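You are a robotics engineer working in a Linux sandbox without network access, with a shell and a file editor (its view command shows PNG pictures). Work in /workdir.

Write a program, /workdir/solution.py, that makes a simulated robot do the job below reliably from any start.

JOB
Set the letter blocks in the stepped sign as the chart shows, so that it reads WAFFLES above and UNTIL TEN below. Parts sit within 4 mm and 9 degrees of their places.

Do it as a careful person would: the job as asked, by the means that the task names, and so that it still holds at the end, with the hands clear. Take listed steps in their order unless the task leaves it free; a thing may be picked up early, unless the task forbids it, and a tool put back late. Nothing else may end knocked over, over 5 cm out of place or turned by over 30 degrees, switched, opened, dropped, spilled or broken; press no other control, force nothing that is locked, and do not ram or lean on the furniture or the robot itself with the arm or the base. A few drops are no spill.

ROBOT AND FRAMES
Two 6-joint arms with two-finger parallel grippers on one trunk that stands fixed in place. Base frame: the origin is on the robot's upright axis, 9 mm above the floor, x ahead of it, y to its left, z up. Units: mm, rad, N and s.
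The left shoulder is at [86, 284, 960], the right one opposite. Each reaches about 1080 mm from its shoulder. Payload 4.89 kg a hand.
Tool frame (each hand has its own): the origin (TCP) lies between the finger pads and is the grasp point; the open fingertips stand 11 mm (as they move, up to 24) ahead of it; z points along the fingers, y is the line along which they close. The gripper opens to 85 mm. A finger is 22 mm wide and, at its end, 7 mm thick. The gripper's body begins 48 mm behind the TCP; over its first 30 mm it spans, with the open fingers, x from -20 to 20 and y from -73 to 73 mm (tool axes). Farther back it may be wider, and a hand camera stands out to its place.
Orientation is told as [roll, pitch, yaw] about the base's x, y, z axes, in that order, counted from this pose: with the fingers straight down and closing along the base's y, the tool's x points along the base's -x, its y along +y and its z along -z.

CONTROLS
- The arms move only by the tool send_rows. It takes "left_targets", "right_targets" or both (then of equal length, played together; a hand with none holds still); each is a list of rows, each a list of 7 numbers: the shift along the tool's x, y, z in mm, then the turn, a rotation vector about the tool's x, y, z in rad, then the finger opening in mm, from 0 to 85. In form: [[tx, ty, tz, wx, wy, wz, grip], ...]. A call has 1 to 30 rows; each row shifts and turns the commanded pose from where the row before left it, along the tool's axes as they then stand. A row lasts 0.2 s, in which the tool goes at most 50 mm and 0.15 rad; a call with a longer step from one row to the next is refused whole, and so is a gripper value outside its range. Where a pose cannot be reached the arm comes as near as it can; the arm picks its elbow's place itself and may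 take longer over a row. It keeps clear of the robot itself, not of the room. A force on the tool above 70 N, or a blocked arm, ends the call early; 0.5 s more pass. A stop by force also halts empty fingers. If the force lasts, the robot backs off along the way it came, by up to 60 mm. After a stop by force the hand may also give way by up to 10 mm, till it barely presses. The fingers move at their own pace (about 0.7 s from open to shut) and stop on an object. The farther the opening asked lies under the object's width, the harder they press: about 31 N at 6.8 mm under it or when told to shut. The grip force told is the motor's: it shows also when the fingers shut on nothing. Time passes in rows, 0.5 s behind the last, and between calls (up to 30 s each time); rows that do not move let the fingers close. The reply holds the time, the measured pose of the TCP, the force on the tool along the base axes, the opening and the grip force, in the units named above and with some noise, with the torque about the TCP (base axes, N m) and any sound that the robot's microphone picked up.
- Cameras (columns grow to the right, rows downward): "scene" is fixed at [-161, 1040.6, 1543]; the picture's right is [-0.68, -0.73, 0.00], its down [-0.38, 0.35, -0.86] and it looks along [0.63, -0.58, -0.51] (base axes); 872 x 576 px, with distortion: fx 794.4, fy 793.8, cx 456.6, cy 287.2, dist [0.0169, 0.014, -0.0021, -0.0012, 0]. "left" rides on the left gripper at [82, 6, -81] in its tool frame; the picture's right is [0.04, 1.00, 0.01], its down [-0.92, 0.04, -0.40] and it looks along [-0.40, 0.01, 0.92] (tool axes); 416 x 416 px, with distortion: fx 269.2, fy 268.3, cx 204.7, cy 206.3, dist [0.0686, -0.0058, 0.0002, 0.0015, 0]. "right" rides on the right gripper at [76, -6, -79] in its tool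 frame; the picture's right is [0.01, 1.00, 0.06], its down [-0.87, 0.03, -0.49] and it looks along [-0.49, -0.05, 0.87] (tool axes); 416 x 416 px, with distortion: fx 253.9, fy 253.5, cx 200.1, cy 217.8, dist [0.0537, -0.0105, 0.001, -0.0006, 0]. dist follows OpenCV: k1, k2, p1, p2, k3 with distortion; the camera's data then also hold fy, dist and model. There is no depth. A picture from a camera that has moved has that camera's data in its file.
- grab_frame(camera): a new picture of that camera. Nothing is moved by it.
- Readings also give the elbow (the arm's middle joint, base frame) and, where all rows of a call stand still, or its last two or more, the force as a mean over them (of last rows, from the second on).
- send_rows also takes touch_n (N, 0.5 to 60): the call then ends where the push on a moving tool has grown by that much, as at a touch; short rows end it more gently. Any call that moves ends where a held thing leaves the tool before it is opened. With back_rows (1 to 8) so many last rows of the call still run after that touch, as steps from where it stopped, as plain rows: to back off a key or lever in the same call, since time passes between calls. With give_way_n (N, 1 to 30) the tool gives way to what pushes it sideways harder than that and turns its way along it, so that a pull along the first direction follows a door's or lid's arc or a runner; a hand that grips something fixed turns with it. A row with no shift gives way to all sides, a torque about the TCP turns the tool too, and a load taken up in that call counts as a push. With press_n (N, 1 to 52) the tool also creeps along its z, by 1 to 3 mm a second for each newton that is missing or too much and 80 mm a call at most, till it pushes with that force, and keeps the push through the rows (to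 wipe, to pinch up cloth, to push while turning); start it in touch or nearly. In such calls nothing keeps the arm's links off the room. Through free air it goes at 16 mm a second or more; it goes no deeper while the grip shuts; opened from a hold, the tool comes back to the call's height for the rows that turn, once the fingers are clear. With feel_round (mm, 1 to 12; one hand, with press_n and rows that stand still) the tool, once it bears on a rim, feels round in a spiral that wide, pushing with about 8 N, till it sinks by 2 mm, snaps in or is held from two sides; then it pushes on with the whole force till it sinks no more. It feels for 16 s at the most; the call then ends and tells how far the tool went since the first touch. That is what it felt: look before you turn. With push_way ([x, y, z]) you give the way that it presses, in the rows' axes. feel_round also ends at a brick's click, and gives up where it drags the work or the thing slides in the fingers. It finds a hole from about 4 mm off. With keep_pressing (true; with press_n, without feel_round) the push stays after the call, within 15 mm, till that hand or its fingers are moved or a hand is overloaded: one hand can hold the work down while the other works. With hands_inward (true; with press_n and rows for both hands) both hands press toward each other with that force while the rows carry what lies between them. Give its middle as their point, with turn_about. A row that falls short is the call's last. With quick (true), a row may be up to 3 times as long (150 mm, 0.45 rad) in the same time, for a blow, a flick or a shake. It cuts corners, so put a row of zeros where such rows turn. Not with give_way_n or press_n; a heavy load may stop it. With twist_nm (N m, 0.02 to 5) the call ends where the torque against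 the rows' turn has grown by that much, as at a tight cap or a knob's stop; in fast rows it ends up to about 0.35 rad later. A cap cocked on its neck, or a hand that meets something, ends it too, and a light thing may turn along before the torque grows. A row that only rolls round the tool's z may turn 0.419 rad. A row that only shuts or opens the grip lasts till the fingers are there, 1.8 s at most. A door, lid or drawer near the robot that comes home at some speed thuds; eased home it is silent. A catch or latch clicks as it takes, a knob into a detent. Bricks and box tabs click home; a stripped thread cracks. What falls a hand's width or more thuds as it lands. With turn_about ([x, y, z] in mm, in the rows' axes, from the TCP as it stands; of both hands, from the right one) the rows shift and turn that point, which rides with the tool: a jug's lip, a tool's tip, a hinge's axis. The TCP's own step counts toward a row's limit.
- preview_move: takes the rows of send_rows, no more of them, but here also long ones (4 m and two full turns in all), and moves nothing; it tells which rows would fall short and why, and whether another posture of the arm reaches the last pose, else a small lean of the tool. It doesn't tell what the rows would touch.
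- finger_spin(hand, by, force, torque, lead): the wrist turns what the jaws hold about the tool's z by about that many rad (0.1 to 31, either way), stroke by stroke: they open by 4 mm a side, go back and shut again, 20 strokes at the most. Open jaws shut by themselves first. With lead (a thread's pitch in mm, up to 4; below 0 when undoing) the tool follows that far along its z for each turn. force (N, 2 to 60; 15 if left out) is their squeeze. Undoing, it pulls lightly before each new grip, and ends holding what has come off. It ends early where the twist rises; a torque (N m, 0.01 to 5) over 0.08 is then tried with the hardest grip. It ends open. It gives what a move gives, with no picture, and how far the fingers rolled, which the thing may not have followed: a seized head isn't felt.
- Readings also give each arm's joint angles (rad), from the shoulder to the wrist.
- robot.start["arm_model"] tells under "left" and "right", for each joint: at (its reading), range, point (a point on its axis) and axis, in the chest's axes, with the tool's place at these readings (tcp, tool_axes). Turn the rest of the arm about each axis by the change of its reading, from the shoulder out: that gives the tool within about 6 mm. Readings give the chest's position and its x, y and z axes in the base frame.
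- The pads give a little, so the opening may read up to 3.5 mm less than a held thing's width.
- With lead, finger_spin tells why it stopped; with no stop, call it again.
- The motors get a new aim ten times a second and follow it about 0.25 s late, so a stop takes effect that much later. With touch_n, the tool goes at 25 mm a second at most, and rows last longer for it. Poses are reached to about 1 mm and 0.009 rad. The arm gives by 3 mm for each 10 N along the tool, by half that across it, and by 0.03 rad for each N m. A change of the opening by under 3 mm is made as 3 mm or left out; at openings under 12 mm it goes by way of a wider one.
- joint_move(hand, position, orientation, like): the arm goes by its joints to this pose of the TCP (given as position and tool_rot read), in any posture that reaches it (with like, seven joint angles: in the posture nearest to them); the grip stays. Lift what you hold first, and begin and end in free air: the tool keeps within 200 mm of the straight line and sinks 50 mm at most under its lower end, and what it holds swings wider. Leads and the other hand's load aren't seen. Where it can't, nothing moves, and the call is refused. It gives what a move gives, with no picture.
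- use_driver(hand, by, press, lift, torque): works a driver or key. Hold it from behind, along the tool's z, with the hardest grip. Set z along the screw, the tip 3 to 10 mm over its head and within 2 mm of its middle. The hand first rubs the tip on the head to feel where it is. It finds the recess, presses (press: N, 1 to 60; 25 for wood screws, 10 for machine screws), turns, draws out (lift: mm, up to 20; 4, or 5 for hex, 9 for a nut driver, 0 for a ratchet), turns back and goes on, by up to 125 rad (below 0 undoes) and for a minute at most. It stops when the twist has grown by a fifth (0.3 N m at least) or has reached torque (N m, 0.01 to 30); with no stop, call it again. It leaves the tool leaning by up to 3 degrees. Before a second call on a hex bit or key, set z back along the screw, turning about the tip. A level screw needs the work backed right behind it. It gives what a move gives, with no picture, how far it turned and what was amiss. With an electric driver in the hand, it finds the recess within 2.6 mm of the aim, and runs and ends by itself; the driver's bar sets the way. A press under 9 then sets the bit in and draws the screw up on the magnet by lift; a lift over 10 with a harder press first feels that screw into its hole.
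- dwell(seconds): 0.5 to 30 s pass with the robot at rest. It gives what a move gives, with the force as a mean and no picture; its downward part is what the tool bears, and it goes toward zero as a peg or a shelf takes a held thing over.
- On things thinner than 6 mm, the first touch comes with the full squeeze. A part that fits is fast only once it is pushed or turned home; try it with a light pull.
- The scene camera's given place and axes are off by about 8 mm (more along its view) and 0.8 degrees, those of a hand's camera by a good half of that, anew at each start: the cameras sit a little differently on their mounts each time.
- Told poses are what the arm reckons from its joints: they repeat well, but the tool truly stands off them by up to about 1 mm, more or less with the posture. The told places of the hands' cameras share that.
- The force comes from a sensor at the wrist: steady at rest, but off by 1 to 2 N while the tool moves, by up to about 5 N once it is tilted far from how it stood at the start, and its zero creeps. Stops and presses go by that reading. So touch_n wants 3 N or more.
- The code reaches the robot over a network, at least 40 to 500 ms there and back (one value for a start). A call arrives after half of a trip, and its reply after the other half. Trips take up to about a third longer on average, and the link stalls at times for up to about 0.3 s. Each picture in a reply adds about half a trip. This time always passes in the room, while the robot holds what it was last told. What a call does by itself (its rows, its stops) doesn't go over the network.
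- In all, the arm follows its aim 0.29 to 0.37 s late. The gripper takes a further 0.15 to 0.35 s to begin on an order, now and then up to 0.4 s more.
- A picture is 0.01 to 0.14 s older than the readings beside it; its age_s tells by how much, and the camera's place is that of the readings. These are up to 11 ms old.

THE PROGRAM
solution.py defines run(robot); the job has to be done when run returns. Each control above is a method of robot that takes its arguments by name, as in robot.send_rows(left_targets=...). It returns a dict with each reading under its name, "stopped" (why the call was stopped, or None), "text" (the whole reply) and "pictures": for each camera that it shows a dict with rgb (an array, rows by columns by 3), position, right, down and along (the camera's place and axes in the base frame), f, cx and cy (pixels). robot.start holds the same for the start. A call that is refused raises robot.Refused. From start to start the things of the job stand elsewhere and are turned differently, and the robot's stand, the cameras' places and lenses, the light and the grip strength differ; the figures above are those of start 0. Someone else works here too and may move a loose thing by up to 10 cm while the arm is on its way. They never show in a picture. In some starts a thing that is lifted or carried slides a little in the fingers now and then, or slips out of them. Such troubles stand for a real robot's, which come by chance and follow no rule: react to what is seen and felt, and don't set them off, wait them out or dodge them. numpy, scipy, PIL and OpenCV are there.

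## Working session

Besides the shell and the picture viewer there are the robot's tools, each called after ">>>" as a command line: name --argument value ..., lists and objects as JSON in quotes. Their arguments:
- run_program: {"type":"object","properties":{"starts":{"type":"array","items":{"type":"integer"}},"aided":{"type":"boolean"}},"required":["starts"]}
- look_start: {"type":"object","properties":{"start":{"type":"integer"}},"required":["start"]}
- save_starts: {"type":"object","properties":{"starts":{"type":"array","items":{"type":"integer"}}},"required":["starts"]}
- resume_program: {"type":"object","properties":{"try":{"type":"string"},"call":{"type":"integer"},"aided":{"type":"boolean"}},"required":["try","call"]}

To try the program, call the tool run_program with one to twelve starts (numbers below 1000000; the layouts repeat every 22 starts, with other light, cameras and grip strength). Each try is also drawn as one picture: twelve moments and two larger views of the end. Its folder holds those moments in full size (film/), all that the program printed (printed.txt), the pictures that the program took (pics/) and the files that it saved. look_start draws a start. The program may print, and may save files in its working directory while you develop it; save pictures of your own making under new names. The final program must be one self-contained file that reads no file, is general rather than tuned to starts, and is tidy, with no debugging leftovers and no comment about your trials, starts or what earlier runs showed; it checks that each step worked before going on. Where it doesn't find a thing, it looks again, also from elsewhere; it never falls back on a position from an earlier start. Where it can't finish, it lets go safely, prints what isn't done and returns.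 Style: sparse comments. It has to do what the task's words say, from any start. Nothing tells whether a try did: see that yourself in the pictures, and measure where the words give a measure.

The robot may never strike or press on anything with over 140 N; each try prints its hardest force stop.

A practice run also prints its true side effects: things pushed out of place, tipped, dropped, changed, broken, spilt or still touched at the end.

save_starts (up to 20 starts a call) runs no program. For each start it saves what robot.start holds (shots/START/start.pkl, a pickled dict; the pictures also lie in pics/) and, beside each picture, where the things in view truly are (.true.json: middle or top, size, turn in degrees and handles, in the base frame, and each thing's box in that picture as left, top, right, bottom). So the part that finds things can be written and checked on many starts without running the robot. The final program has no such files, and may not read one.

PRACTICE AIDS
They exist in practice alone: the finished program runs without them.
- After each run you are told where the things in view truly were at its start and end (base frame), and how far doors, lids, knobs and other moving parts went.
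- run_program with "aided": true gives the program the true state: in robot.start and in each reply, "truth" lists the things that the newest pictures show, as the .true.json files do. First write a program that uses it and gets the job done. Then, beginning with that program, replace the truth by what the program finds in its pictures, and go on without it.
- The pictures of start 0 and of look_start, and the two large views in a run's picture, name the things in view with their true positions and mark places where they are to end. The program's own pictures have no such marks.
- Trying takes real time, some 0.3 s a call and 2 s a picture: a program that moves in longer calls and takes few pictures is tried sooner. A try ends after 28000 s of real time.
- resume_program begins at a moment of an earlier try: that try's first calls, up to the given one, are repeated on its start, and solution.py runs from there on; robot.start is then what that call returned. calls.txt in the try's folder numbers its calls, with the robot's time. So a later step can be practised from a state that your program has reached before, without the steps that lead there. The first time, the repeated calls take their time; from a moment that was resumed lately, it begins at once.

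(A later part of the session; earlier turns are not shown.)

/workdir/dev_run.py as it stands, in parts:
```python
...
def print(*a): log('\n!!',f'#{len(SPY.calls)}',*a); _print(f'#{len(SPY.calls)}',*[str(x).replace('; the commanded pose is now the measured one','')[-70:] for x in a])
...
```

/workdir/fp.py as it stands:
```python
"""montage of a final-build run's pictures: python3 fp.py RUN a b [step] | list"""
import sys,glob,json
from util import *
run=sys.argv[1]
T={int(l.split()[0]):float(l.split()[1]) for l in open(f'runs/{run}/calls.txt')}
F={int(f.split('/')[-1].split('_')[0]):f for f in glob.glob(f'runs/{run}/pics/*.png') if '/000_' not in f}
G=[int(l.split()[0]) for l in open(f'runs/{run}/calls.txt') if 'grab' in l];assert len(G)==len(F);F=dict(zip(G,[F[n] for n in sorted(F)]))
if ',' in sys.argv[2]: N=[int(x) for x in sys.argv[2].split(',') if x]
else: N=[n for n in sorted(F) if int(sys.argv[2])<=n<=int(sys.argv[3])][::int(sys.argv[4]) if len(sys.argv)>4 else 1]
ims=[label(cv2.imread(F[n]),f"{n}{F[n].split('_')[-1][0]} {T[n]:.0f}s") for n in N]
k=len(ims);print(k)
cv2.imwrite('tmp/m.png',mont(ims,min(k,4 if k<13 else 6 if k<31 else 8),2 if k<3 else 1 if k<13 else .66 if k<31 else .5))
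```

>>> run_program --starts '[2025,2026,2027,2028,2029,2030]' --aided false

```text
start 2025: the program ran to its end; ended at 703 s after 302 calls; force stops 0; side effects: none; picture: runs/037_start2025/film.png
truly, at the start (base frame, mm): stepped sign middle [811.0, 262.0, 780.0], turned -77.0 degrees; letter n block middle [874.0, 608.0, 773.0], turned 89.0 degrees; letter f block middle [732.0, 259.0, 773.0], turned 159.0 degrees; letter s block middle [702.0, 344.0, 773.0], turned -6.0 degrees; letter f block middle [852.0, 417.0, 773.0], turned 124.0 degrees; letter l block middle [674.0, 213.0, 773.0], turned 175.0 degrees; letter w block middle [530.0, 532.0, 773.0], turned 96.0 degrees; letter t block middle [652.0, 289.0, 773.0], turned -25.0 degrees; letter t block middle [756.0, 705.0, 773.0], turned 18.0 degrees; letter a block middle [650.0, 43.0, 773.0], turned 135.0 degrees; letter n block middle [675.0, 166.0, 773.0], turned 78.0 degrees; letter l block middle [630.0, 123.0, 773.0], turned -27.0 degrees; letter e block middle [732.0, 56.0, 773.0], turned -47.0 degrees; letter i block middle [990.0, -168.0, 773.0], turned 82.0 degrees; letter u block middle [749.0, 155.0, 773.0], turned -100.0 degrees; letter e block middle [965.0, 57.0, 773.0], turned -73.0 degrees
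truly, at the end (base frame, mm): stepped sign middle [811.0, 262.0, 780.0], turned -77.0 degrees; letter n block middle [758.0, 366.0, 787.0], turned -77.0 degrees; letter f block middle [838.0, 269.0, 823.0], turned -77.0 degrees; letter f block middle [829.0, 305.0, 823.0], turned -77.0 degrees; letter l block middle [784.0, 256.0, 787.0], turned -77.0 degrees; letter w block middle [811.0, 379.0, 823.0], turned -77.0 degrees; letter t block middle [767.0, 330.0, 787.0], turned -77.0 degrees; letter a block middle [821.0, 342.0, 823.0], turned -76.0 degrees; letter n block middle [818.0, 109.0, 787.0], turned -77.0 degrees; letter l block middle [847.0, 232.0, 823.0], turned -77.0 degrees; letter i block middle [775.0, 293.0, 787.0], turned -77.0 degrees; letter u block middle [750.0, 403.0, 787.0], turned -77.0 degrees; lobby door handle middle [446.0, -567.0, 989.0], turned to -0.0 degrees (shut 0.0, open 45.0); letter p block middle [594.0, 565.0, 779.0], turned -66.0 degrees; letter rack middle [683.0, 537.0, 756.0], turned -66.0 degrees
truly, parts that move: lobby door handle turns from 0 (shut) to 45 (open) degrees: -0 at the start, -0 to -0 on the way, -0 at the end
Done: the sign reads WAFFLES above and UNTIL TEN below.

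start 2026: the program ran to its end; ended at 906 s after 359 calls; force stops 0; side effects: none; picture: runs/037_start2026/film.png
truly, at the start (base frame, mm): stepped sign middle [889.0, 14.0, 763.0], turned 87.0 degrees; letter n block middle [808.0, 183.0, 756.0], turned 132.0 degrees; letter f block middle [969.0, 304.0, 756.0], turned 4.0 degrees; letter s block middle [644.0, 418.0, 756.0], turned 136.0 degrees; letter f block middle [711.0, 150.0, 756.0], turned 163.0 degrees; letter l block middle [654.0, 321.0, 756.0], turned -102.0 degrees; letter w block middle [946.0, 354.0, 756.0], turned 21.0 degrees; letter t block middle [895.0, 457.0, 756.0], turned -11.0 degrees; letter t block middle [926.0, 218.0, 756.0], turned 22.0 degrees; letter a block middle [711.0, -138.0, 756.0], turned -164.0 degrees; letter n block middle [774.0, 17.0, 756.0], turned -19.0 degrees; letter l block middle [1016.0, -198.0, 756.0], turned 169.0 degrees; letter e block middle [672.0, -313.0, 756.0], turned 89.0 degrees; letter i block middle [1045.0, -151.0, 756.0], turned -62.0 degrees; letter u block middle [939.0, -346.0, 756.0], turned 114.0 degrees; letter e block middle [828.0, -435.0, 756.0], turned 63.0 degrees
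truly, at the end (base frame, mm): stepped sign middle [889.0, 14.0, 763.0], turned 87.0 degrees; letter n block middle [922.0, 160.0, 769.0], turned 88.0 degrees; letter f block middle [860.0, -22.0, 804.0], turned 87.0 degrees; letter s block middle [867.0, 125.0, 804.0], turned 87.0 degrees; letter f block middle [862.0, 16.0, 804.0], turned 87.0 degrees; letter l block middle [916.0, 13.0, 769.0], turned 87.0 degrees; letter w block middle [856.0, -95.0, 804.0], turned 87.0 degrees; letter t block middle [913.0, -61.0, 769.0], turned 87.0 degrees; letter t block middle [920.0, 87.0, 769.0], turned 87.0 degrees; letter a block middle [859.0, -58.0, 804.0], turned 87.0 degrees; letter n block middle [911.0, -97.0, 769.0], turned 87.0 degrees; letter l block middle [863.0, 52.0, 804.0], turned 87.0 degrees; letter e block middle [922.0, 124.0, 769.0], turned 88.0 degrees; letter i block middle [915.0, -24.0, 769.0], turned 88.0 degrees; letter u block middle [909.0, -134.0, 769.0], turned 87.0 degrees; letter e block middle [866.0, 89.0, 804.0], turned 87.0 degrees
Done: the sign reads WAFFLES above and UNTIL TEN below.

start 2027: the program ran to its end; ended at 1026 s after 448 calls; force stops 0; side effects: none; picture: runs/037_start2027/film.png
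truly, at the start (base frame, mm): stepped sign middle [861.0, 282.0, 761.0], turned -69.0 degrees; letter n block middle [711.0, 208.0, 754.0], turned 29.0 degrees; letter f block middle [1016.0, 526.0, 754.0], turned -7.0 degrees; letter s block middle [886.0, 634.0, 754.0], turned -129.0 degrees; letter f block middle [911.0, 422.0, 754.0], turned 102.0 degrees; letter l block middle [625.0, 406.0, 754.0], turned -102.0 degrees; letter w block middle [674.0, 669.0, 754.0], turned -50.0 degrees; letter t block middle [675.0, 275.0, 754.0], turned 101.0 degrees; letter t block middle [727.0, 353.0, 754.0], turned -82.0 degrees; letter a block middle [727.0, -150.0, 754.0], turned 88.0 degrees; letter n block middle [920.0, -167.0, 754.0], turned 39.0 degrees; letter l block middle [1006.0, 50.0, 754.0], turned -86.0 degrees; letter e block middle [768.0, 235.0, 754.0], turned -106.0 degrees; letter i block middle [1072.0, -90.0, 754.0], turned -138.0 degrees; letter u block middle [759.0, -63.0, 754.0], turned -103.0 degrees; letter e block middle [862.0, 74.0, 754.0], turned 89.0 degrees
truly, at the end (base frame, mm): stepped sign middle [861.0, 282.0, 761.0], turned -69.0 degrees; letter n block middle [888.0, 139.0, 768.0], turned -69.0 degrees; letter f block middle [872.0, 324.0, 801.0], turned -69.0 degrees; letter s block middle [924.0, 191.0, 801.0], turned -68.0 degrees; letter f block middle [885.0, 292.0, 801.0], turned -68.0 degrees; letter l block middle [836.0, 272.0, 768.0], turned -68.0 degrees; letter w block middle [846.0, 391.0, 801.0], turned -68.0 degrees; letter t block middle [810.0, 339.0, 768.0], turned -68.0 degrees; letter t block middle [862.0, 206.0, 768.0], turned -68.0 degrees; letter a block middle [859.0, 358.0, 801.0], turned -68.0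 degrees; letter n block middle [797.0, 371.0, 768.0], turned -68.0 degrees; letter l block middle [898.0, 258.0, 801.0], turned -68.0 degrees; letter e block middle [911.0, 225.0, 801.0], turned -68.0 degrees; letter i block middle [823.0, 306.0, 768.0], turned -68.0 degrees; letter u block middle [784.0, 405.0, 768.0], turned -69.0 degrees; letter e block middle [875.0, 173.0, 768.0], turned -68.0 degrees
Done: the sign reads WAFFLES above and UNTIL TEN below.

start 2028: the program ran to its end; ended at 978 s after 382 calls; force stops 0; side effects: none; picture: runs/037_start2028/film.png
truly, at the start (base frame, mm): stepped sign middle [700.0, 494.0, 767.0], turned -54.0 degrees; letter n block middle [354.0, 675.0, 760.0], turned -7.0 degrees; letter f block middle [598.0, 361.0, 760.0], turned 113.0 degrees; letter s block middle [677.0, 804.0, 760.0], turned -165.0 degrees; letter f block middle [450.0, 881.0, 760.0], turned -83.0 degrees; letter l block middle [676.0, 687.0, 760.0], turned -16.0 degrees; letter w block middle [736.0, 613.0, 760.0], turned 70.0 degrees; letter t block middle [536.0, 426.0, 760.0], turned -160.0 degrees; letter t block middle [677.0, 366.0, 760.0], turned 103.0 degrees; letter a block middle [751.0, 90.0, 760.0], turned -51.0 degrees; letter n block middle [1004.0, 373.0, 760.0], turned 134.0 degrees; letter l block middle [707.0, 319.0, 760.0], turned -44.0 degrees; letter e block middle [891.0, 365.0, 760.0], turned -73.0 degrees; letter i block middle [770.0, 19.0, 760.0], turned -40.0 degrees; letter u block middle [1054.0, 182.0, 760.0], turned -121.0 degrees; letter e block middle [949.0, 124.0, 760.0], turned 2.0 degrees
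truly, at the end (base frame, mm): stepped sign middle [700.0, 494.0, 767.0], turned -54.0 degrees; letter n block middle [766.0, 355.0, 774.0], turned -54.0 degrees; letter f block middle [723.0, 510.0, 810.0], turned -55.0 degrees; letter s block middle [789.0, 418.0, 810.0], turned -54.0 degrees; letter f block middle [701.0, 541.0, 810.0], turned -54.0 degrees; letter l block middle [677.0, 478.0, 774.0], turned -54.0 degrees; letter w block middle [657.0, 602.0, 810.0], turned -54.0 degrees; letter t block middle [633.0, 538.0, 774.0], turned -54.0 degrees; letter t block middle [722.0, 416.0, 774.0], turned -54.0 degrees; letter a block middle [678.0, 572.0, 810.0], turned -54.0 degrees; letter n block middle [611.0, 570.0, 774.0], turned -54.0 degrees; letter l block middle [745.0, 479.0, 810.0], turned -54.0 degrees; letter e block middle [744.0, 386.0, 774.0], turned -54.0 degrees; letter i block middle [656.0, 508.0, 774.0], turned -54.0 degrees; letter u block middle [589.0, 600.0, 774.0], turned -54.0 degrees; letter e block middle [766.0, 449.0, 810.0], turned -54.0 degrees
Setback: the left hand stopped: the held thing left the tool
Setback: the left hand stopped: the held thing left the tool
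Done: the sign reads WAFFLES above and UNTIL TEN below.

start 2029: the program ran to its end; ended at 810 s after 328 calls; force stops 0; side effects: none; picture: runs/037_start2029/film.png
truly, at the start (base frame, mm): stepped sign middle [840.0, -100.0, 767.0], turned -106.0 degrees; letter n block middle [782.0, 27.0, 761.0], turned 150.0 degrees; letter f block middle [660.0, -4.0, 761.0], turned -168.0 degrees; letter s block middle [981.0, -158.0, 761.0], turned 99.0 degrees; letter f block middle [920.0, -190.0, 761.0], turned -103.0 degrees; letter l block middle [727.0, -25.0, 761.0], turned 130.0 degrees; letter w block middle [1081.0, 217.0, 761.0], turned 110.0 degrees; letter t block middle [757.0, -86.0, 761.0], turned -142.0 degrees; letter t block middle [788.0, 347.0, 761.0], turned -89.0 degrees; letter a block middle [695.0, -79.0, 761.0], turned -100.0 degrees; letter n block middle [909.0, -266.0, 761.0], turned 133.0 degrees; letter l block middle [655.0, -177.0, 761.0], turned 53.0 degrees; letter e block middle [607.0, -293.0, 761.0], turned 58.0 degrees; letter i block middle [601.0, -541.0, 761.0], turned -168.0 degrees; letter u block middle [730.0, -159.0, 761.0], turned 4.0 degrees; letter e block middle [726.0, -532.0, 761.0], turned -121.0 degrees
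truly, at the end (base frame, mm): stepped sign middle [840.0, -100.0, 767.0], turned -106.0 degrees; letter n block middle [844.0, 9.0, 774.0], turned -106.0 degrees; letter f block middle [876.0, -73.0, 807.0], turned -105.0 degrees; letter s block middle [837.0, -209.0, 807.0], turned -106.0 degrees; letter f block middle [865.0, -107.0, 807.0], turned -106.0 degrees; letter l block middle [815.0, -93.0, 774.0], turned -106.0 degrees; letter w block middle [895.0, -5.0, 807.0], turned -106.0 degrees; letter t block middle [834.0, -24.0, 774.0], turned -106.0 degrees; letter t block middle [796.0, -161.0, 774.0], turned -106.0 degrees; letter a block middle [885.0, -39.0, 807.0], turned -106.0 degrees; letter n block middle [777.0, -229.0, 774.0], turned -105.0 degrees; letter l block middle [856.0, -141.0, 807.0], turned -106.0 degrees; letter e block middle [787.0, -195.0, 774.0], turned -106.0 degrees; letter i block middle [825.0, -59.0, 774.0], turned -106.0 degrees; letter u block middle [854.0, 44.0, 774.0], turned -106.0 degrees; letter e block middle [847.0, -175.0, 807.0], turned -106.0 degrees
Done: the sign reads WAFFLES above and UNTIL TEN below.

start 2030: the program ran to its end; ended at 896 s after 345 calls; force stops 0; side effects: none; picture: runs/037_start2030/film.png
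truly, at the start (base frame, mm): stepped sign middle [864.0, 82.0, 772.0], turned -104.0 degrees; letter n block middle [1047.0, 298.0, 765.0], turned -145.0 degrees; letter f block middle [725.0, 36.0, 765.0], turned 124.0 degrees; letter s block middle [744.0, 256.0, 765.0], turned -59.0 degrees; letter f block middle [675.0, 110.0, 765.0], turned -30.0 degrees; letter l block middle [701.0, 190.0, 765.0], turned -36.0 degrees; letter w block middle [957.0, 466.0, 765.0], turned -76.0 degrees; letter t block middle [679.0, 340.0, 765.0], turned -132.0 degrees; letter t block middle [777.0, 158.0, 765.0], turned -74.0 degrees; letter a block middle [709.0, -391.0, 765.0], turned -87.0 degrees; letter n block middle [794.0, -334.0, 765.0], turned 19.0 degrees; letter l block middle [1005.0, -162.0, 765.0], turned 152.0 degrees; letter e block middle [670.0, -30.0, 765.0], turned 102.0 degrees; letter i block middle [934.0, -176.0, 765.0], turned -121.0 degrees; letter u block middle [973.0, 42.0, 765.0], turned -8.0 degrees; letter e block middle [644.0, -121.0, 765.0], turned -79.0 degrees
truly, at the end (base frame, mm): stepped sign middle [864.0, 82.0, 772.0], turned -104.0 degrees; letter n block middle [864.0, 197.0, 778.0], turned -104.0 degrees; letter f block middle [891.0, 75.0, 814.0], turned -104.0 degrees; letter s block middle [864.0, -33.0, 814.0], turned -104.0 degrees; letter f block middle [900.0, 111.0, 814.0], turned -104.0 degrees; letter l block middle [837.0, 88.0, 778.0], turned -104.0 degrees; letter w block middle [918.0, 184.0, 814.0], turned -104.0 degrees; letter t block middle [856.0, 161.0, 778.0], turned -104.0 degrees; letter t block middle [819.0, 16.0, 778.0], turned -104.0 degrees; letter a block middle [909.0, 148.0, 814.0], turned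 -104.0 degrees; letter n block middle [801.0, -57.0, 778.0], turned -104.0 degrees; letter l block middle [881.0, 39.0, 814.0], turned -104.0 degrees; letter e block middle [810.0, -20.0, 778.0], turned -104.0 degrees; letter i block middle [846.0, 124.0, 778.0], turned -103.0 degrees; letter u block middle [873.0, 234.0, 778.0], turned -104.0 degrees; letter e block middle [873.0, 3.0, 814.0], turned -104.0 degrees
Done: the sign reads WAFFLES above and UNTIL TEN below.
```

```bash
cd /workdir; cat > seq.sh <<'E'
awk '{printf "%s", ($4=="grab_frame"?"\n"$1" ":"s")}' runs/$1/calls.txt | awk 'NR>1{printf "%s:%d ", $1, length($2)}'; echo
E
sh seq.sh 037_start2027; sh seq.sh 037_start2025 | tail -c 100; python3 fp.py 037_start2025 285 302
```

```text
1:0 2:1 4:1 6:1 8:1 10:2 13:1 15:1 17:2 20:1 22:2 25:2 28:1 30:1 32:2 35:1 37:1 39:2 42:2 45:2 48:1 50:1 52:1 54:2 57:2 60:2 63:1 65:1 67:1 69:1 71:1 73:1 75:4 80:1 82:3 86:1 88:4 93:1 95:3 99:1 101:4 106:1 108:3 112:1 114:4 119:1 121:3 125:1 127:4 132:1 134:3 138:1 140:4 145:1 147:3 151:2 154:4 159:3 163:1 165:2 168:4 173:1 175:3 179:1 181:2 184:1 186:1 188:1 190:1 192:1 194:1 196:2 199:1 201:2 204:1 206:1 208:1 210:2 213:1 215:1 217:1 219:1 221:1 223:2 226:1 228:1 230:1 232:3 236:1 238:2 241:1 243:1 245:1 247:1 249:1 251:1 253:1 255:1 257:2 260:2 263:1 265:2 268:1 270:2 273:1 275:2 278:2 281:1 283:1 285:2 288:1 290:1 292:1 294:1 296:1 298:1 300:1 302:2 305:4 310:3 314:2 317:4 322:1 324:3 328:1 330:4 335:1 337:3 341:2 344:4 349:1 351:3 355:1 357:4 362:3 366:1 368:4 373:1 375:3 379:1 381:4 386:1 388:3 392:1 394:4 399:3 403:1 405:4 410:1 412:3 416:2 419:4 424:1 426:3 430:1 432:4 437:1 439:3 443:1 445:1 447:1 
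:3 256:1 258:4 263:1 265:3 269:1 271:4 276:1 278:3 282:1 284:4 289:1 291:3 295:1 297:1 299:1 301:1 
6
```

View /workdir/tmp/m.png

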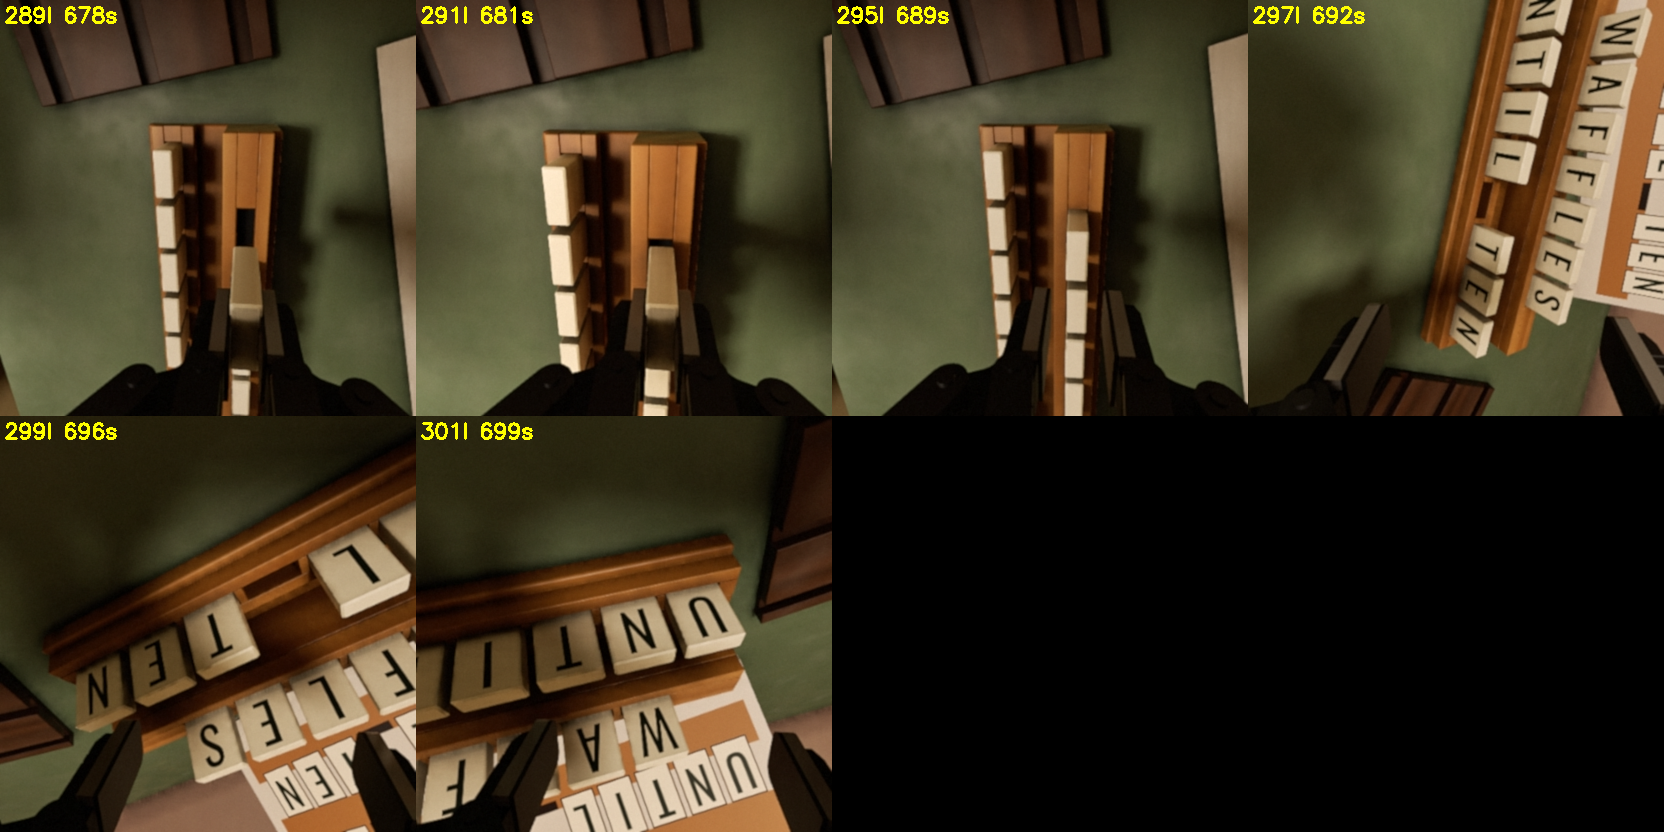

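```bash
cd /workdir; python3 fp.py 037_start2027 154,159,163,165,168,173,179,228,230,232,236,238,300,302,305,310,314,317; python3 - <<'E'
import cv2
im=cv2.imread('/workdir/tmp/m.png');print(im.shape)
f=cv2.imread('/workdir/runs/037_start2027/film.png');cv2.imwrite('/workdir/tmp/f.png',f[:600])
E
```

```text
18
(824, 1647, 3)
```

View /workdir/tmp/m.png

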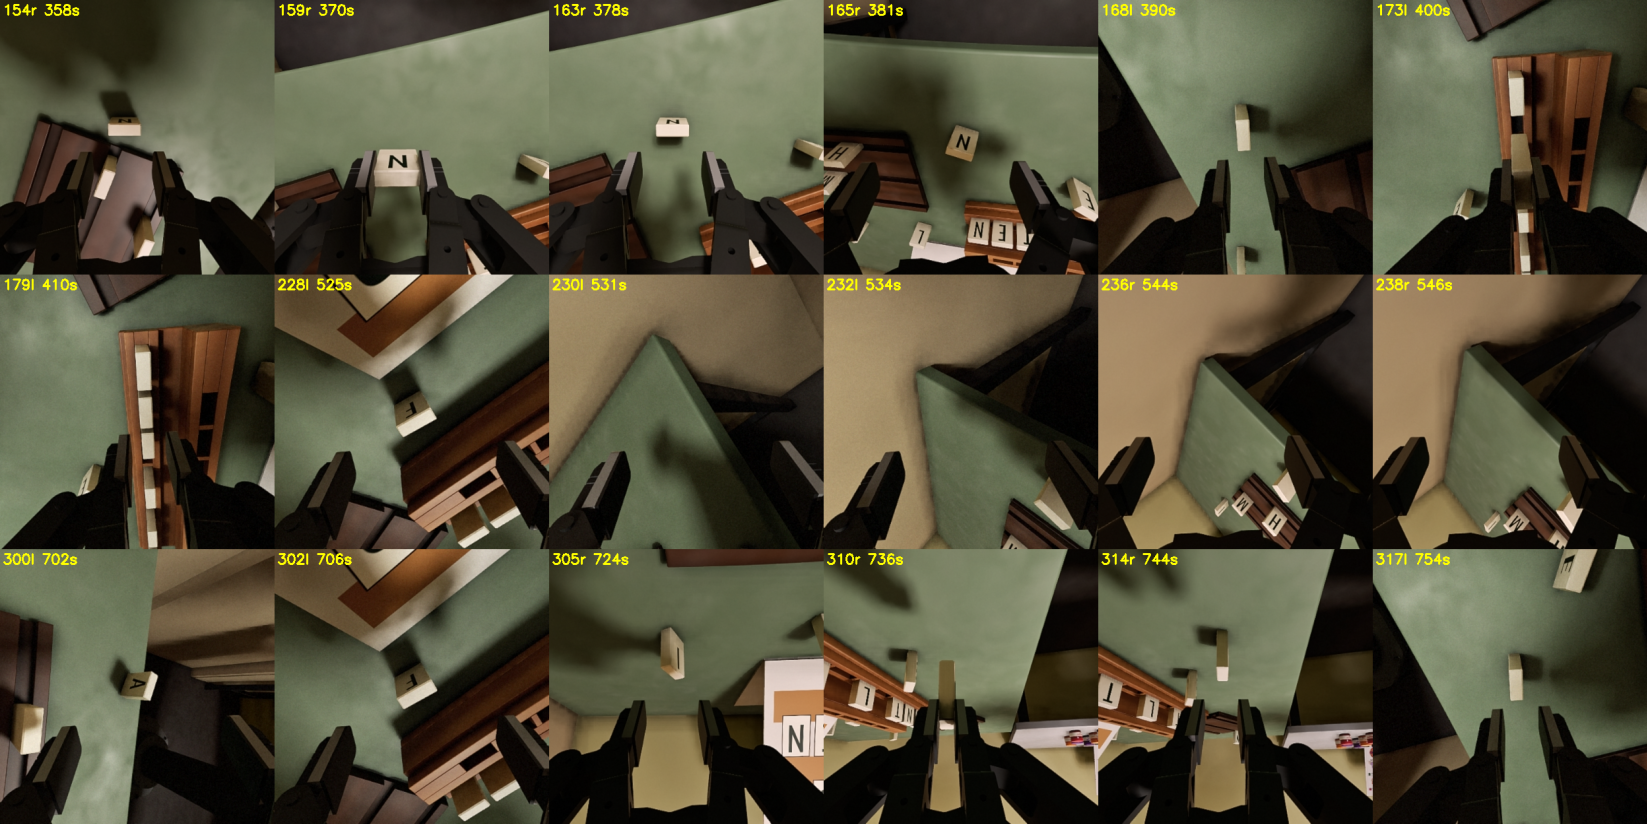

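View /workdir/tmp/f.png

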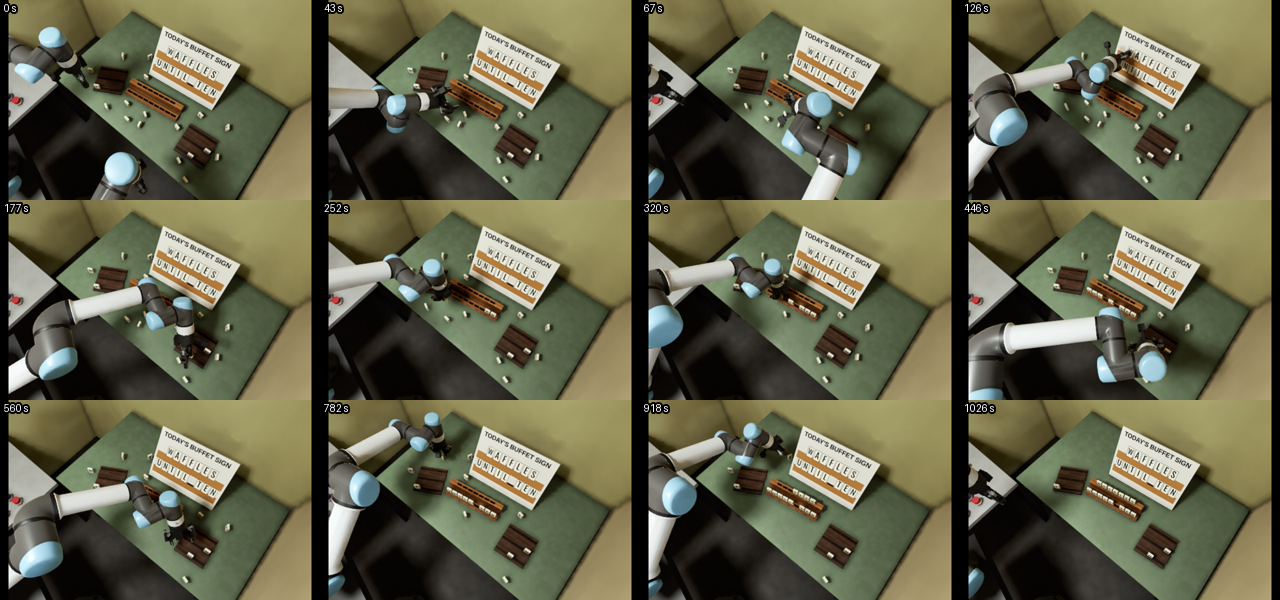

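```bash
cd /workdir && md5sum solution.py && ls && wc -l src/*.py && cat seq.sh && cat fv.py && ls runs 2>/dev/null | tail -20
```

```text
0fd491f55186b0ad54121d88482555d0  solution.py
ask
build.py
cal
calls.py
cmpc.py
dev_drop.py
dev_elbow.py
dev_elbow2.py
dev_fine.py
dev_run.py
dev_sign.py
dev_slide.py
dev_spy.py
dev_stop.py
dev_survey.py
dev_tol.py
dev_twist.py
e1.py
e10.py
e11.py
e12.py
e13.py
e14.py
e15.py
e16.py
e17.py
e2.py
e3.py
e4.py
e5.py
e6.py
e7.py
e8.py
e9.py
ed.py
final.py
final_run.py
fp.py
fv.py
held
lg.sh
lg2.py
lib.py
lib_old.py
mk_ask.py
mk_cal.py
mk_cal2.py
mk_held.py
mont.py
moves.py
pans.py
pics
prep.py
reach.py
replay.py
runs
scene.py
scenes
seq.sh
shots
sn.py
snap.py
snap2.py
snap3.py
solution.py
solution_033.py
src
src_bak_023
src_bak_027
src_bak_028
src_bak_033
start0
stub.py
sv.py
t1.py
t_again.py
t_ask.py
t_ask2.py
t_ba.py
t_back.py
t_back2.py
t_bad.py
t_blocks.py
t_cal.py
t_cal2.py
t_cal3.py
t_cal4.py
t_cal5.py
t_chart.py
t_cmd.py
t_col.py
t_col2.py
t_crop.py
t_det.py
t_drag.py
t_drop.py
t_find2.py
t_font.py
t_held.py
t_held10.py
t_held2.py
t_held3.py
t_held4.py
t_held5.py
t_held6.py
t_held7.py
t_held8.py
t_held9.py
t_heldcol.py
t_ins.py
t_map.py
t_mc.py
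t_mc2.py
t_mom.py
t_pix.py
t_plan.py
t_prof.py
t_r14.py
t_rack.py
t_read.py
t_room.py
t_route.py
t_self.py
t_shape.py
t_show.py
t_sight.py
t_sign0.py
t_slide.py
t_sup.py
t_surv.py
t_table.py
t_track.py
t_trk.py
t_trk2.py
t_trk3.py
t_trk4.py
t_unread.py
t_why.py
t_x.py
t_y.py
tmp
util.py
zoom.py
   262 src/p1_base.py
   215 src/p2_view.py
   108 src/p3_room.py
   183 src/p4_sign.py
   347 src/p5_blocks.py
   349 src/p6_arm.py
   342 src/p7_job.py
   354 src/p8_set.py
  2160 total
awk '{printf "%s", ($4=="grab_frame"?"\n"$1" ":"s")}' runs/$1/calls.txt | awk 'NR>1{printf "%s:%d ", $1, length($2)}'; echo
"""views of a final-build run, rebuilt from its pictures"""
import glob,json
from util import *
import lib
from scipy.spatial.transform import Rotation
def camframe(p):
    l,_,r=np.linalg.svd(np.array([p[k] for k in('right','down','along')],float).T);return lib.pose(p['position'],l@r)
def finallog(run):
    st=start(run.split('start')[1])
    mount={n:lib.inverse(lib.pose(st[n+'_position'],Rotation.from_euler('xyz',st[n+'_tool_rot']).as_matrix()@lib.FINGERS_DOWN))@camframe(st['pictures'][n]) for n in('left','right')}
    F=sorted([f for f in glob.glob(f'/workdir/runs/{run}/pics/*.png') if '/000_' not in f],key=lambda f:int(f.split('/')[-1].split('_')[0]))
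    K=[l.split() for l in open(f'/workdir/runs/{run}/calls.txt')];G=[int(l[0]) for l in K if 'grab' in l[3]];L=[]
    for i,(n,f) in enumerate(zip(G,F)):
        p=json.load(open(f[:-3]+'json'));p['rgb']=np.ascontiguousarray(cv2.imread(f)[...,::-1]);c=f.split('_')[-1][:-4]
        L.append(dict(call=n,cam=c,pic=p,tool=camframe(p)@lib.inverse(mount[c]),gap=85.,tag='pan' if i<6 else 'cal' if i<16 else 'x',sends=n-G[i-1]-1))
    return L
def scene(L):
    V,C=views(L[:16]);table=lib.Table(V[:6],740);chart=lib.Chart(V[:6],table);s=lib.Sign.find(V[:6],table,chart.boxes());s=lib.Sign.find(V[6:7],table,chart.boxes()) or s
    for k in (7,8,9,11,12,13,16,16): s.calibrate(V[6:k])
    for v in V: v.refresh()
    s.state=lib.Sign.counted_off(lib.Sign.scorer(V,chart.boxes()),s.state)
    table=lib.Table(V,s.state[2]);return C,table,lib.Chart(V,table),s
032_start2017
032_start2018
033_start2019
033_start2020
033_start2021
033_start2022
033_start2023
033_start2024
035_start170
035_start2004
035_start2016
035_start2022
036_start2020
036_start2022
037_start2025
037_start2026
037_start2027
037_start2028
037_start2029
037_start2030
```

```bash
cd /workdir && cat src/p7_job.py
```

```text
# ---------------------------------------------------------------- looking over the table

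class Scene:
    """What is known of the things on the table, and the looking that finds it out."""

    NEAR = 150.0

    def __init__(self, robot):
        self.arms = [Arm(robot, "left"), Arm(robot, "right")]
        self.views = [arm.view for arm in self.arms]
        self.table = self.chart = self.sign = None
        self.racks, self.loose, self.seated = [], [], {}
        self.parked, self.used_pockets = set(), set()
        self.sign_lost = True

    @property
    def blocks(self):
        return self.loose + list(self.seated.values())

    def other(self, arm):
        return self.arms[arm is self.arms[0]]

    def rest_posture(self, arm):
        return np.array([self.table.yaw + (0.25 if arm.name == "left" else 0.0), -0.4, 2.0, 0, 0, 0])

    def things(self, *without):
        return self.chart.boxes() + self.sign.boxes() + [block.box for block in self.blocks if block not in without]

    def furniture(self, arm):
        other, side = self.other(arm), np.sign(arm.shape.shoulder[1])
        trunk = [Box(pose((0, -250 * side, 1000)), (190, 280, 700)), Box(pose((0, 0, 600)), (190, 300, 490))]
        chart = [Box(box.frame, box.half + (12, 4, 4)) for box in self.chart.boxes()]
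        return self.table.boxes() + chart + trunk + other.outline(self.rest_posture(other))

    def low_zone(self):
        """The space over the table in which something may stand unseen."""
        return Box(self.table.frame, (*self.table.half, BLOCK[2] + (ROW_Z[1] if self.sign_lost else 4)))

    def off_limits(self, arm):
        pockets = [Box(self.sign.seat(index), BLOCK * self.sign.scale / 2) for index in self.used_pockets]
        return self.furniture(arm) + [self.low_zone()] + self.things() + pockets

    def travel(self, arm, posture, grip=None, load=None):
        other, gap = self.other(arm), max(arm.gap, grip or 0)
        boxes = self.off_limits(arm) + other.outline(other.posture)
        if arm.clearance(arm.posture[None], [self.low_zone()] + self.things(), gap, load)[0] < 0:
            arm.rise()
        tools = arm.route(posture, boxes, gap, load)
        if tools is None:
            raise Trouble(f"there is no clear way for the {arm.name} arm")
        self.parked.discard(arm)
        arm.follow(tools, grip)

    def park(self, arm):
        if arm not in self.parked:
            self.travel(arm, self.rest_posture(arm))
            self.parked.add(arm)

    def reach(self, arm, tool, grip=None, load=None):
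        self.park(self.other(arm))
        self.travel(arm, arm.shape.solve(tool)[0], grip, load)

    def take(self, arm):
        self.views.append(arm.look())
        return self.views[-1]

    def look_at(self, target, worth, distances, slants, arms=None):
        """Takes the most worthwhile picture of a point; worth rates camera poses, 0 being useless."""
        options = []
        for arm in arms or self.arms:
            cameras, postures = arm.viewpoints(target, distances, slants)
            if len(cameras):
                effort = np.abs(postures - arm.posture).max(1) + 3 * (self.other(arm) not in self.parked)
                values = worth(arm, cameras) / (1 + 0.05 * effort)
                for view in self.views:
                    values *= 0.1 + 0.9 * ramp(norm(cameras[:, :3, 3] - view.eye), 0, 40)
                best = np.argsort(-values)[:600]
                hand, links = arm.clearance(postures[best], self.off_limits(arm), OPEN)
                best = best[(values[best] > 0) & (hand > 20) & (links > 15)]
                options += [(values[index], arm, postures[index]) for index in best[:2]]
        for _, arm, posture in sorted(options, key=lambda option: -option[0]):
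            try:
                self.reach(arm, arm.shape.tool_pose(posture), OPEN)
                return self.take(arm)
            except Trouble as trouble:
                print("While looking:", trouble)
        return None

    def look_round(self, rise, yaws):
        """Pans both cameras over the table, with the wrists near where they stand."""
        for arm in self.arms:
            wrist = arm.tool[:3, 3] - arm.shape.tool * arm.tool[:3, 2]
            wrist[2] = arm.shape.shoulder[2] + rise
            for yaw in yaws:
                axes = turn(yaw * Z) @ turn(-0.35 * Y) @ FINGERS_DOWN
                goal = pose(wrist + arm.shape.tool * axes[:, 2], axes)
                arm.follow(arm.line(goal, 40) + [goal])
                self.take(arm)
            self.relearn(arm)

    def relearn(self, arm):
        views = [view for view in self.views if view.camera is arm.camera]
        arm.camera.learn_colours(views)
        for view in views:
            view.refresh()

    def find_furniture(self):
        """Finds table, chart and sign, looking from new places till that works."""
        for rise, yaws in ((370, (-0.45, 0.65)), (430, (1.0, 0.1, -0.8)), (340, (-0.2, 0.4))):
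            try:
                for arm in self.arms if self.sign else ():
                    self.park(arm)
                self.parked.clear()
                self.look_round(rise, yaws)
                self.table = Table(self.views, AHEAD[2])
                self.chart = Chart(self.views, self.table)
                self.sign = Sign.find(self.views, self.table, self.chart.boxes())
                if self.sign and self.calibrate():
                    return
            except Trouble as trouble:
                print("While looking:", trouble)
        raise Trouble("the sign was not found")

    def view_sign(self, earlier=(), arms=None, distances=(190, 240, 300, 380, 460)):
        """Takes a sharp picture of the pockets that differs from the earlier ones."""
        mouths, step = self.sign.mouths(), self.sign.boxes()[2:]

        def worth(arm, cameras):
            eyes = cameras[:, None, :3, 3]
            shown = arm.would_show(cameras, mouths) & ~hidden(step, eyes, mouths, -0.2)
            value = (shown * unit(eyes - mouths)[..., 2] ** 2 / norm(eyes - mouths)).sum(1)
            for view in earlier:
                swing = Rotation.from_matrix(view.frame[:3, :3].T @ cameras[:, :3, :3]).magnitude()
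                value *= (0.05 + swing.clip(0, 1.6)) * (0.3 + ramp(norm(eyes[:, 0] - view.eye), 0, 150))
            return value

        return self.look_at(mouths.mean(0), worth, distances, (5, 15, 25, 35, 45), arms)

    def calibrate(self):
        """Measures the sign, the table's height and the cameras' seats from several views of the sign."""
        views, good = [], []
        for arm in sorted(self.arms, key=lambda arm: norm(arm.shape.shoulder - self.sign.state[:3])):
            own = []
            while sum(view in good for view in own) < 5 and len(own) < 8:
                distances = (400, 460) if len(own) == 2 else (190, 240, 300) if good else (300, 380)
                view = self.view_sign(own, [arm], distances) or self.view_sign(own, [arm])
                if view is None:
                    break
                own.append(view)
                views.append(view)
                if not good:
                    self.sign = Sign.find(own, self.table, self.chart.boxes()) or self.sign
                good = self.sign.calibrate(views)
            self.relearn(arm)
        log("cal", len(good), len(views), self.sign.state * [1, 1, 1, 1, 100])  # DEV
        if len(good) < 3:
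            return False
        self.sign.state = Sign.counted_off(Sign.scorer(self.views, self.chart.boxes()), self.sign.state)
        self.sign_lost = False
        self.table = Table(self.views, self.sign.state[2])
        self.chart = Chart(self.views, self.table)
        return True

    def cover(self, spots):
        """Takes pictures till each spot has been seen to be bare, or seen well from two places."""
        blockers = self.chart.boxes() + self.sign.boxes()
        spots = spots[np.min([box.distance(spots) for box in blockers], 0) > 12] + 8 * Z

        def sharp(eyes):
            rays = eyes - spots
            return (norm(rays) < 450) & (unit(rays)[..., 2] > 0.72) & ~hidden(blockers, eyes, spots)

        for _ in range(14):
            for view in self.views:
                spots = spots[np.prod(view.at(cv2.erode(view.green, np.ones((7, 7))), spots), 0) < 0.5]
            count, first_eye = np.zeros(len(spots)), np.full(spots.shape, 1e4)
            for view in self.views:
                seen = view.shows(view.project(spots), 12) & sharp(view.eye) & (norm(first_eye - view.eye) > 80)
                first_eye[seen & (count == 0)] = view.eye
                count += seen
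            spots, first_eye, need = spots[count < 2], first_eye[count < 2], 2 - count[count < 2]
            if need.sum() < 3:
                return
            near = norm(spots[:, None] - spots) < 170
            group = near[np.argmax(near @ need)]

            def worth(arm, cameras):
                eyes = cameras[:, None, :3, 3]
                return (arm.would_show(cameras, spots) & sharp(eyes) & (norm(first_eye - eyes) > 85)) @ need - 1

            if not self.look_at(np.average(spots, 0, need * group), worth, (260, 340), (5, 20, 35)):
                spots = spots[~group]

    def read_blocks(self, blocks):
        """Takes pictures of the blocks' faces till their letters are plain or can't be seen any better."""
        looks = Counter()
        while True:
            for block, view in itertools.product(blocks, self.views):
                block.read(view, self.things(block))
            unread = [block for block in blocks if not block.letter and looks[block] < 4]
            if not unread:
                return
            faces = [(block, way) for block in unread if norm(block.centre - unread[0].centre) < 300
                     for way in (0, 2) if block.odds[way:way + 2].max() > block.odds.max() - 4]

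            def worth(arm, cameras):
                eyes = cameras[:, :3, 3]
                gains = np.array([arm.would_show(cameras, block.box.corners()).all(1) * ramp(
                    block.legibility(way, eyes, self.things(block)) - 0.6 * block.sharpness[way], 0.15, 0.7)
                    for block, way in faces])
                return gains.sum(0) * np.sqrt(gains[[block is unread[0] for block, _ in faces]].sum(0))

            looks[unread[0]] += 1 if self.look_at(unread[0].centre, worth, (170, 230, 300), (10, 25, 40, 55)) else 4

    def evidence(self, views):
        return Evidence(views, self.table, self.chart, self.sign, self.racks)

    def spots(self, step, places=()):
        """Spots of the table within reach, near some places if any are given."""
        spots = self.table.spots(step, 12)
        keep = np.min([norm((spots - arm.shape.shoulder)[:, :2]) for arm in self.arms], 0) < 1130
        if places:
            keep &= np.min([norm((spots - place)[:, :2]) for place in places], 0) < self.NEAR
        return spots[keep & (self.chart.boxes()[1].distance(spots) > 3)]

    def open_pockets(self):
        """The pockets still to fill, those first that are hardest to reach."""
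        reach = np.min([norm(self.sign.mouths() - arm.shape.shoulder) for arm in self.arms], 0)
        return [index for index in np.argsort(-reach) if POCKETS[index][0] != " " and index not in self.seated]

    def sits_in(self, block, index):
        """Whether a block is rightly set in a pocket; an unread one passes where the right one was put."""
        distance, angle = difference(block.frame, self.sign.seat(index))
        if not block.letter:
            return distance < POCKET[2] / 2 and block.upright and index in self.used_pockets
        return distance < POCKET[2] / 2 and angle < 0.25 and block.letter == POCKETS[index][0]

    def lacking(self):
        """How many letters are still needed and have not been found."""
        needed = Counter(POCKETS[index][0] for index in self.open_pockets())
        return sum((needed - Counter(block.letter for block in self.loose)).values())

    def unread(self):
        """The unread blocks, but for those that stand in a rack."""
        return [block for block in self.loose if not block.letter
                and not (block.upright and hidden(self.racks, block.centre, block.centre - 200 * Z))]

    def survey(self, places=()):
        """Finds and reads the blocks, near some places if any are given."""
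        known = list(self.loose)
        self.cover(self.spots(20, places))
        if not places:
            self.racks = find_racks(self.views, self.table, self.chart.boxes() + self.sign.boxes())
        for _ in range(2):
            evidence, count = self.evidence(self.views), len(self.views)
            self.loose = [block for block in self.loose if not evidence.denies(block)]
            self.loose += evidence.find(self.spots(5, places), self.blocks)
            self.read_blocks(self.loose)
            if count == len(self.views):
                break
        for block in [block for block in self.loose if block not in known]:
            log(f"{evidence.outlined(block, self.blocks):.2f}"[1:])  # DEV
            if evidence.outlined(block, self.blocks) < (0.55 if block.letter else 0.7) or not block.upright:
                self.inspect(block.centre, block)
        log("susp", len(evidence.suspects), self.lacking())  # DEV
        for spot in evidence.suspects[:8]:
            missed = self.lacking() > len(self.unread()) or (places and set(self.loose) <= set(known))
            if missed and all(block.box.distance(spot) > 12 for block in self.loose):
                self.inspect(spot)
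        self.note_seated()

    def note_seated(self):
        for index, block in itertools.product(self.open_pockets(), self.loose):
            if index not in self.seated and self.sits_in(block, index):
                self.loose.remove(block)
                self.seated[index] = block
                self.used_pockets.add(index)

    def inspect(self, spot, supposed=None):
        """Looks at a spot from all round, for a block that may be askew, and corrects what was supposed there."""
        views, points = [], spot + (CORNERS + Z) * (20, 20, 10)

        def worth(arm, cameras):
            eyes = cameras[:, :3, 3]
            swings = [norm(unit(eyes - spot) - unit(view.eye - spot)) for view in views]
            novelty = np.min([np.ones(len(eyes)), *swings], 0)
            free = np.mean(~hidden(self.things(supposed), eyes[:, None], points), 1)
            return arm.would_show(cameras, points).all(1) * free ** 2 * novelty / norm(eyes - spot)

        for _ in range(4):
            views += filter(None, [self.look_at(spot, worth, (170, 230, 300), (10, 25, 40, 55))])
        evidence = self.evidence(views)
        block = evidence.find_askew(spot, [block for block in self.blocks if block is not supposed])
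        if supposed:
            if supposed.box.distance(block.box.corners()).max() < 2.5 if block else (
                    not views or evidence.outlined(supposed, self.blocks) > 0.45):
                return
            self.loose.remove(supposed)
        if block:
            self.loose.append(block)
            self.read_blocks([block])

    def survey_afresh(self, places=()):
        self.views = []
        if not places or self.sign.boxes()[0].distance(np.array(places)).min() < self.NEAR:
            for _ in range(3):
                self.view_sign(self.views)
            if self.views and not self.track_sign(self.views[0], 0.6):
                self.find_sign_again()
        self.survey(places)

    def track_sign(self, view, least, held=(), guesses=()):
        """Takes over the sign's pose from a view, and tells whether enough of its edges bear that out."""
        blockers = [*held, *(block.box for block in self.blocks)]
        self.sign.state[2] = self.table.height
        fits = [self.sign.fitted(view, (2, 2, 0.2, 0.01), (5, 3, 2), guess, blockers, self.seated)
                for guess in (self.sign.state, *guesses)]
        supports = [edges.support(scaled(state)) * (edges.sought >= 15) for state, edges in fits]
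        log(f"sign {max(supports):.2f}")  # DEV
        self.sign_lost = max(supports) < least
        if not self.sign_lost:
            self.set_sign(fits[np.argmax(supports)][0])
        return not self.sign_lost

    def set_sign(self, state):
        self.sign.state = state
        for index, block in self.seated.items():
            block.frame = self.sign.seat(index)

    def find_sign_again(self):
        self.views, before = [], self.sign.state
        for _ in range(3):
            self.view_sign(self.views, None, (380, 460))
        if self.views:
            guesses = self.sign.nearby(self.views, self.chart.boxes(), self.seated)
            self.set_sign(guesses[0])
            if self.track_sign(self.view_sign() or self.views[0], 0.42, (), [before, *guesses[1:]]):
                return
        self.set_sign(before)
        raise Trouble("the sign was not found")
```

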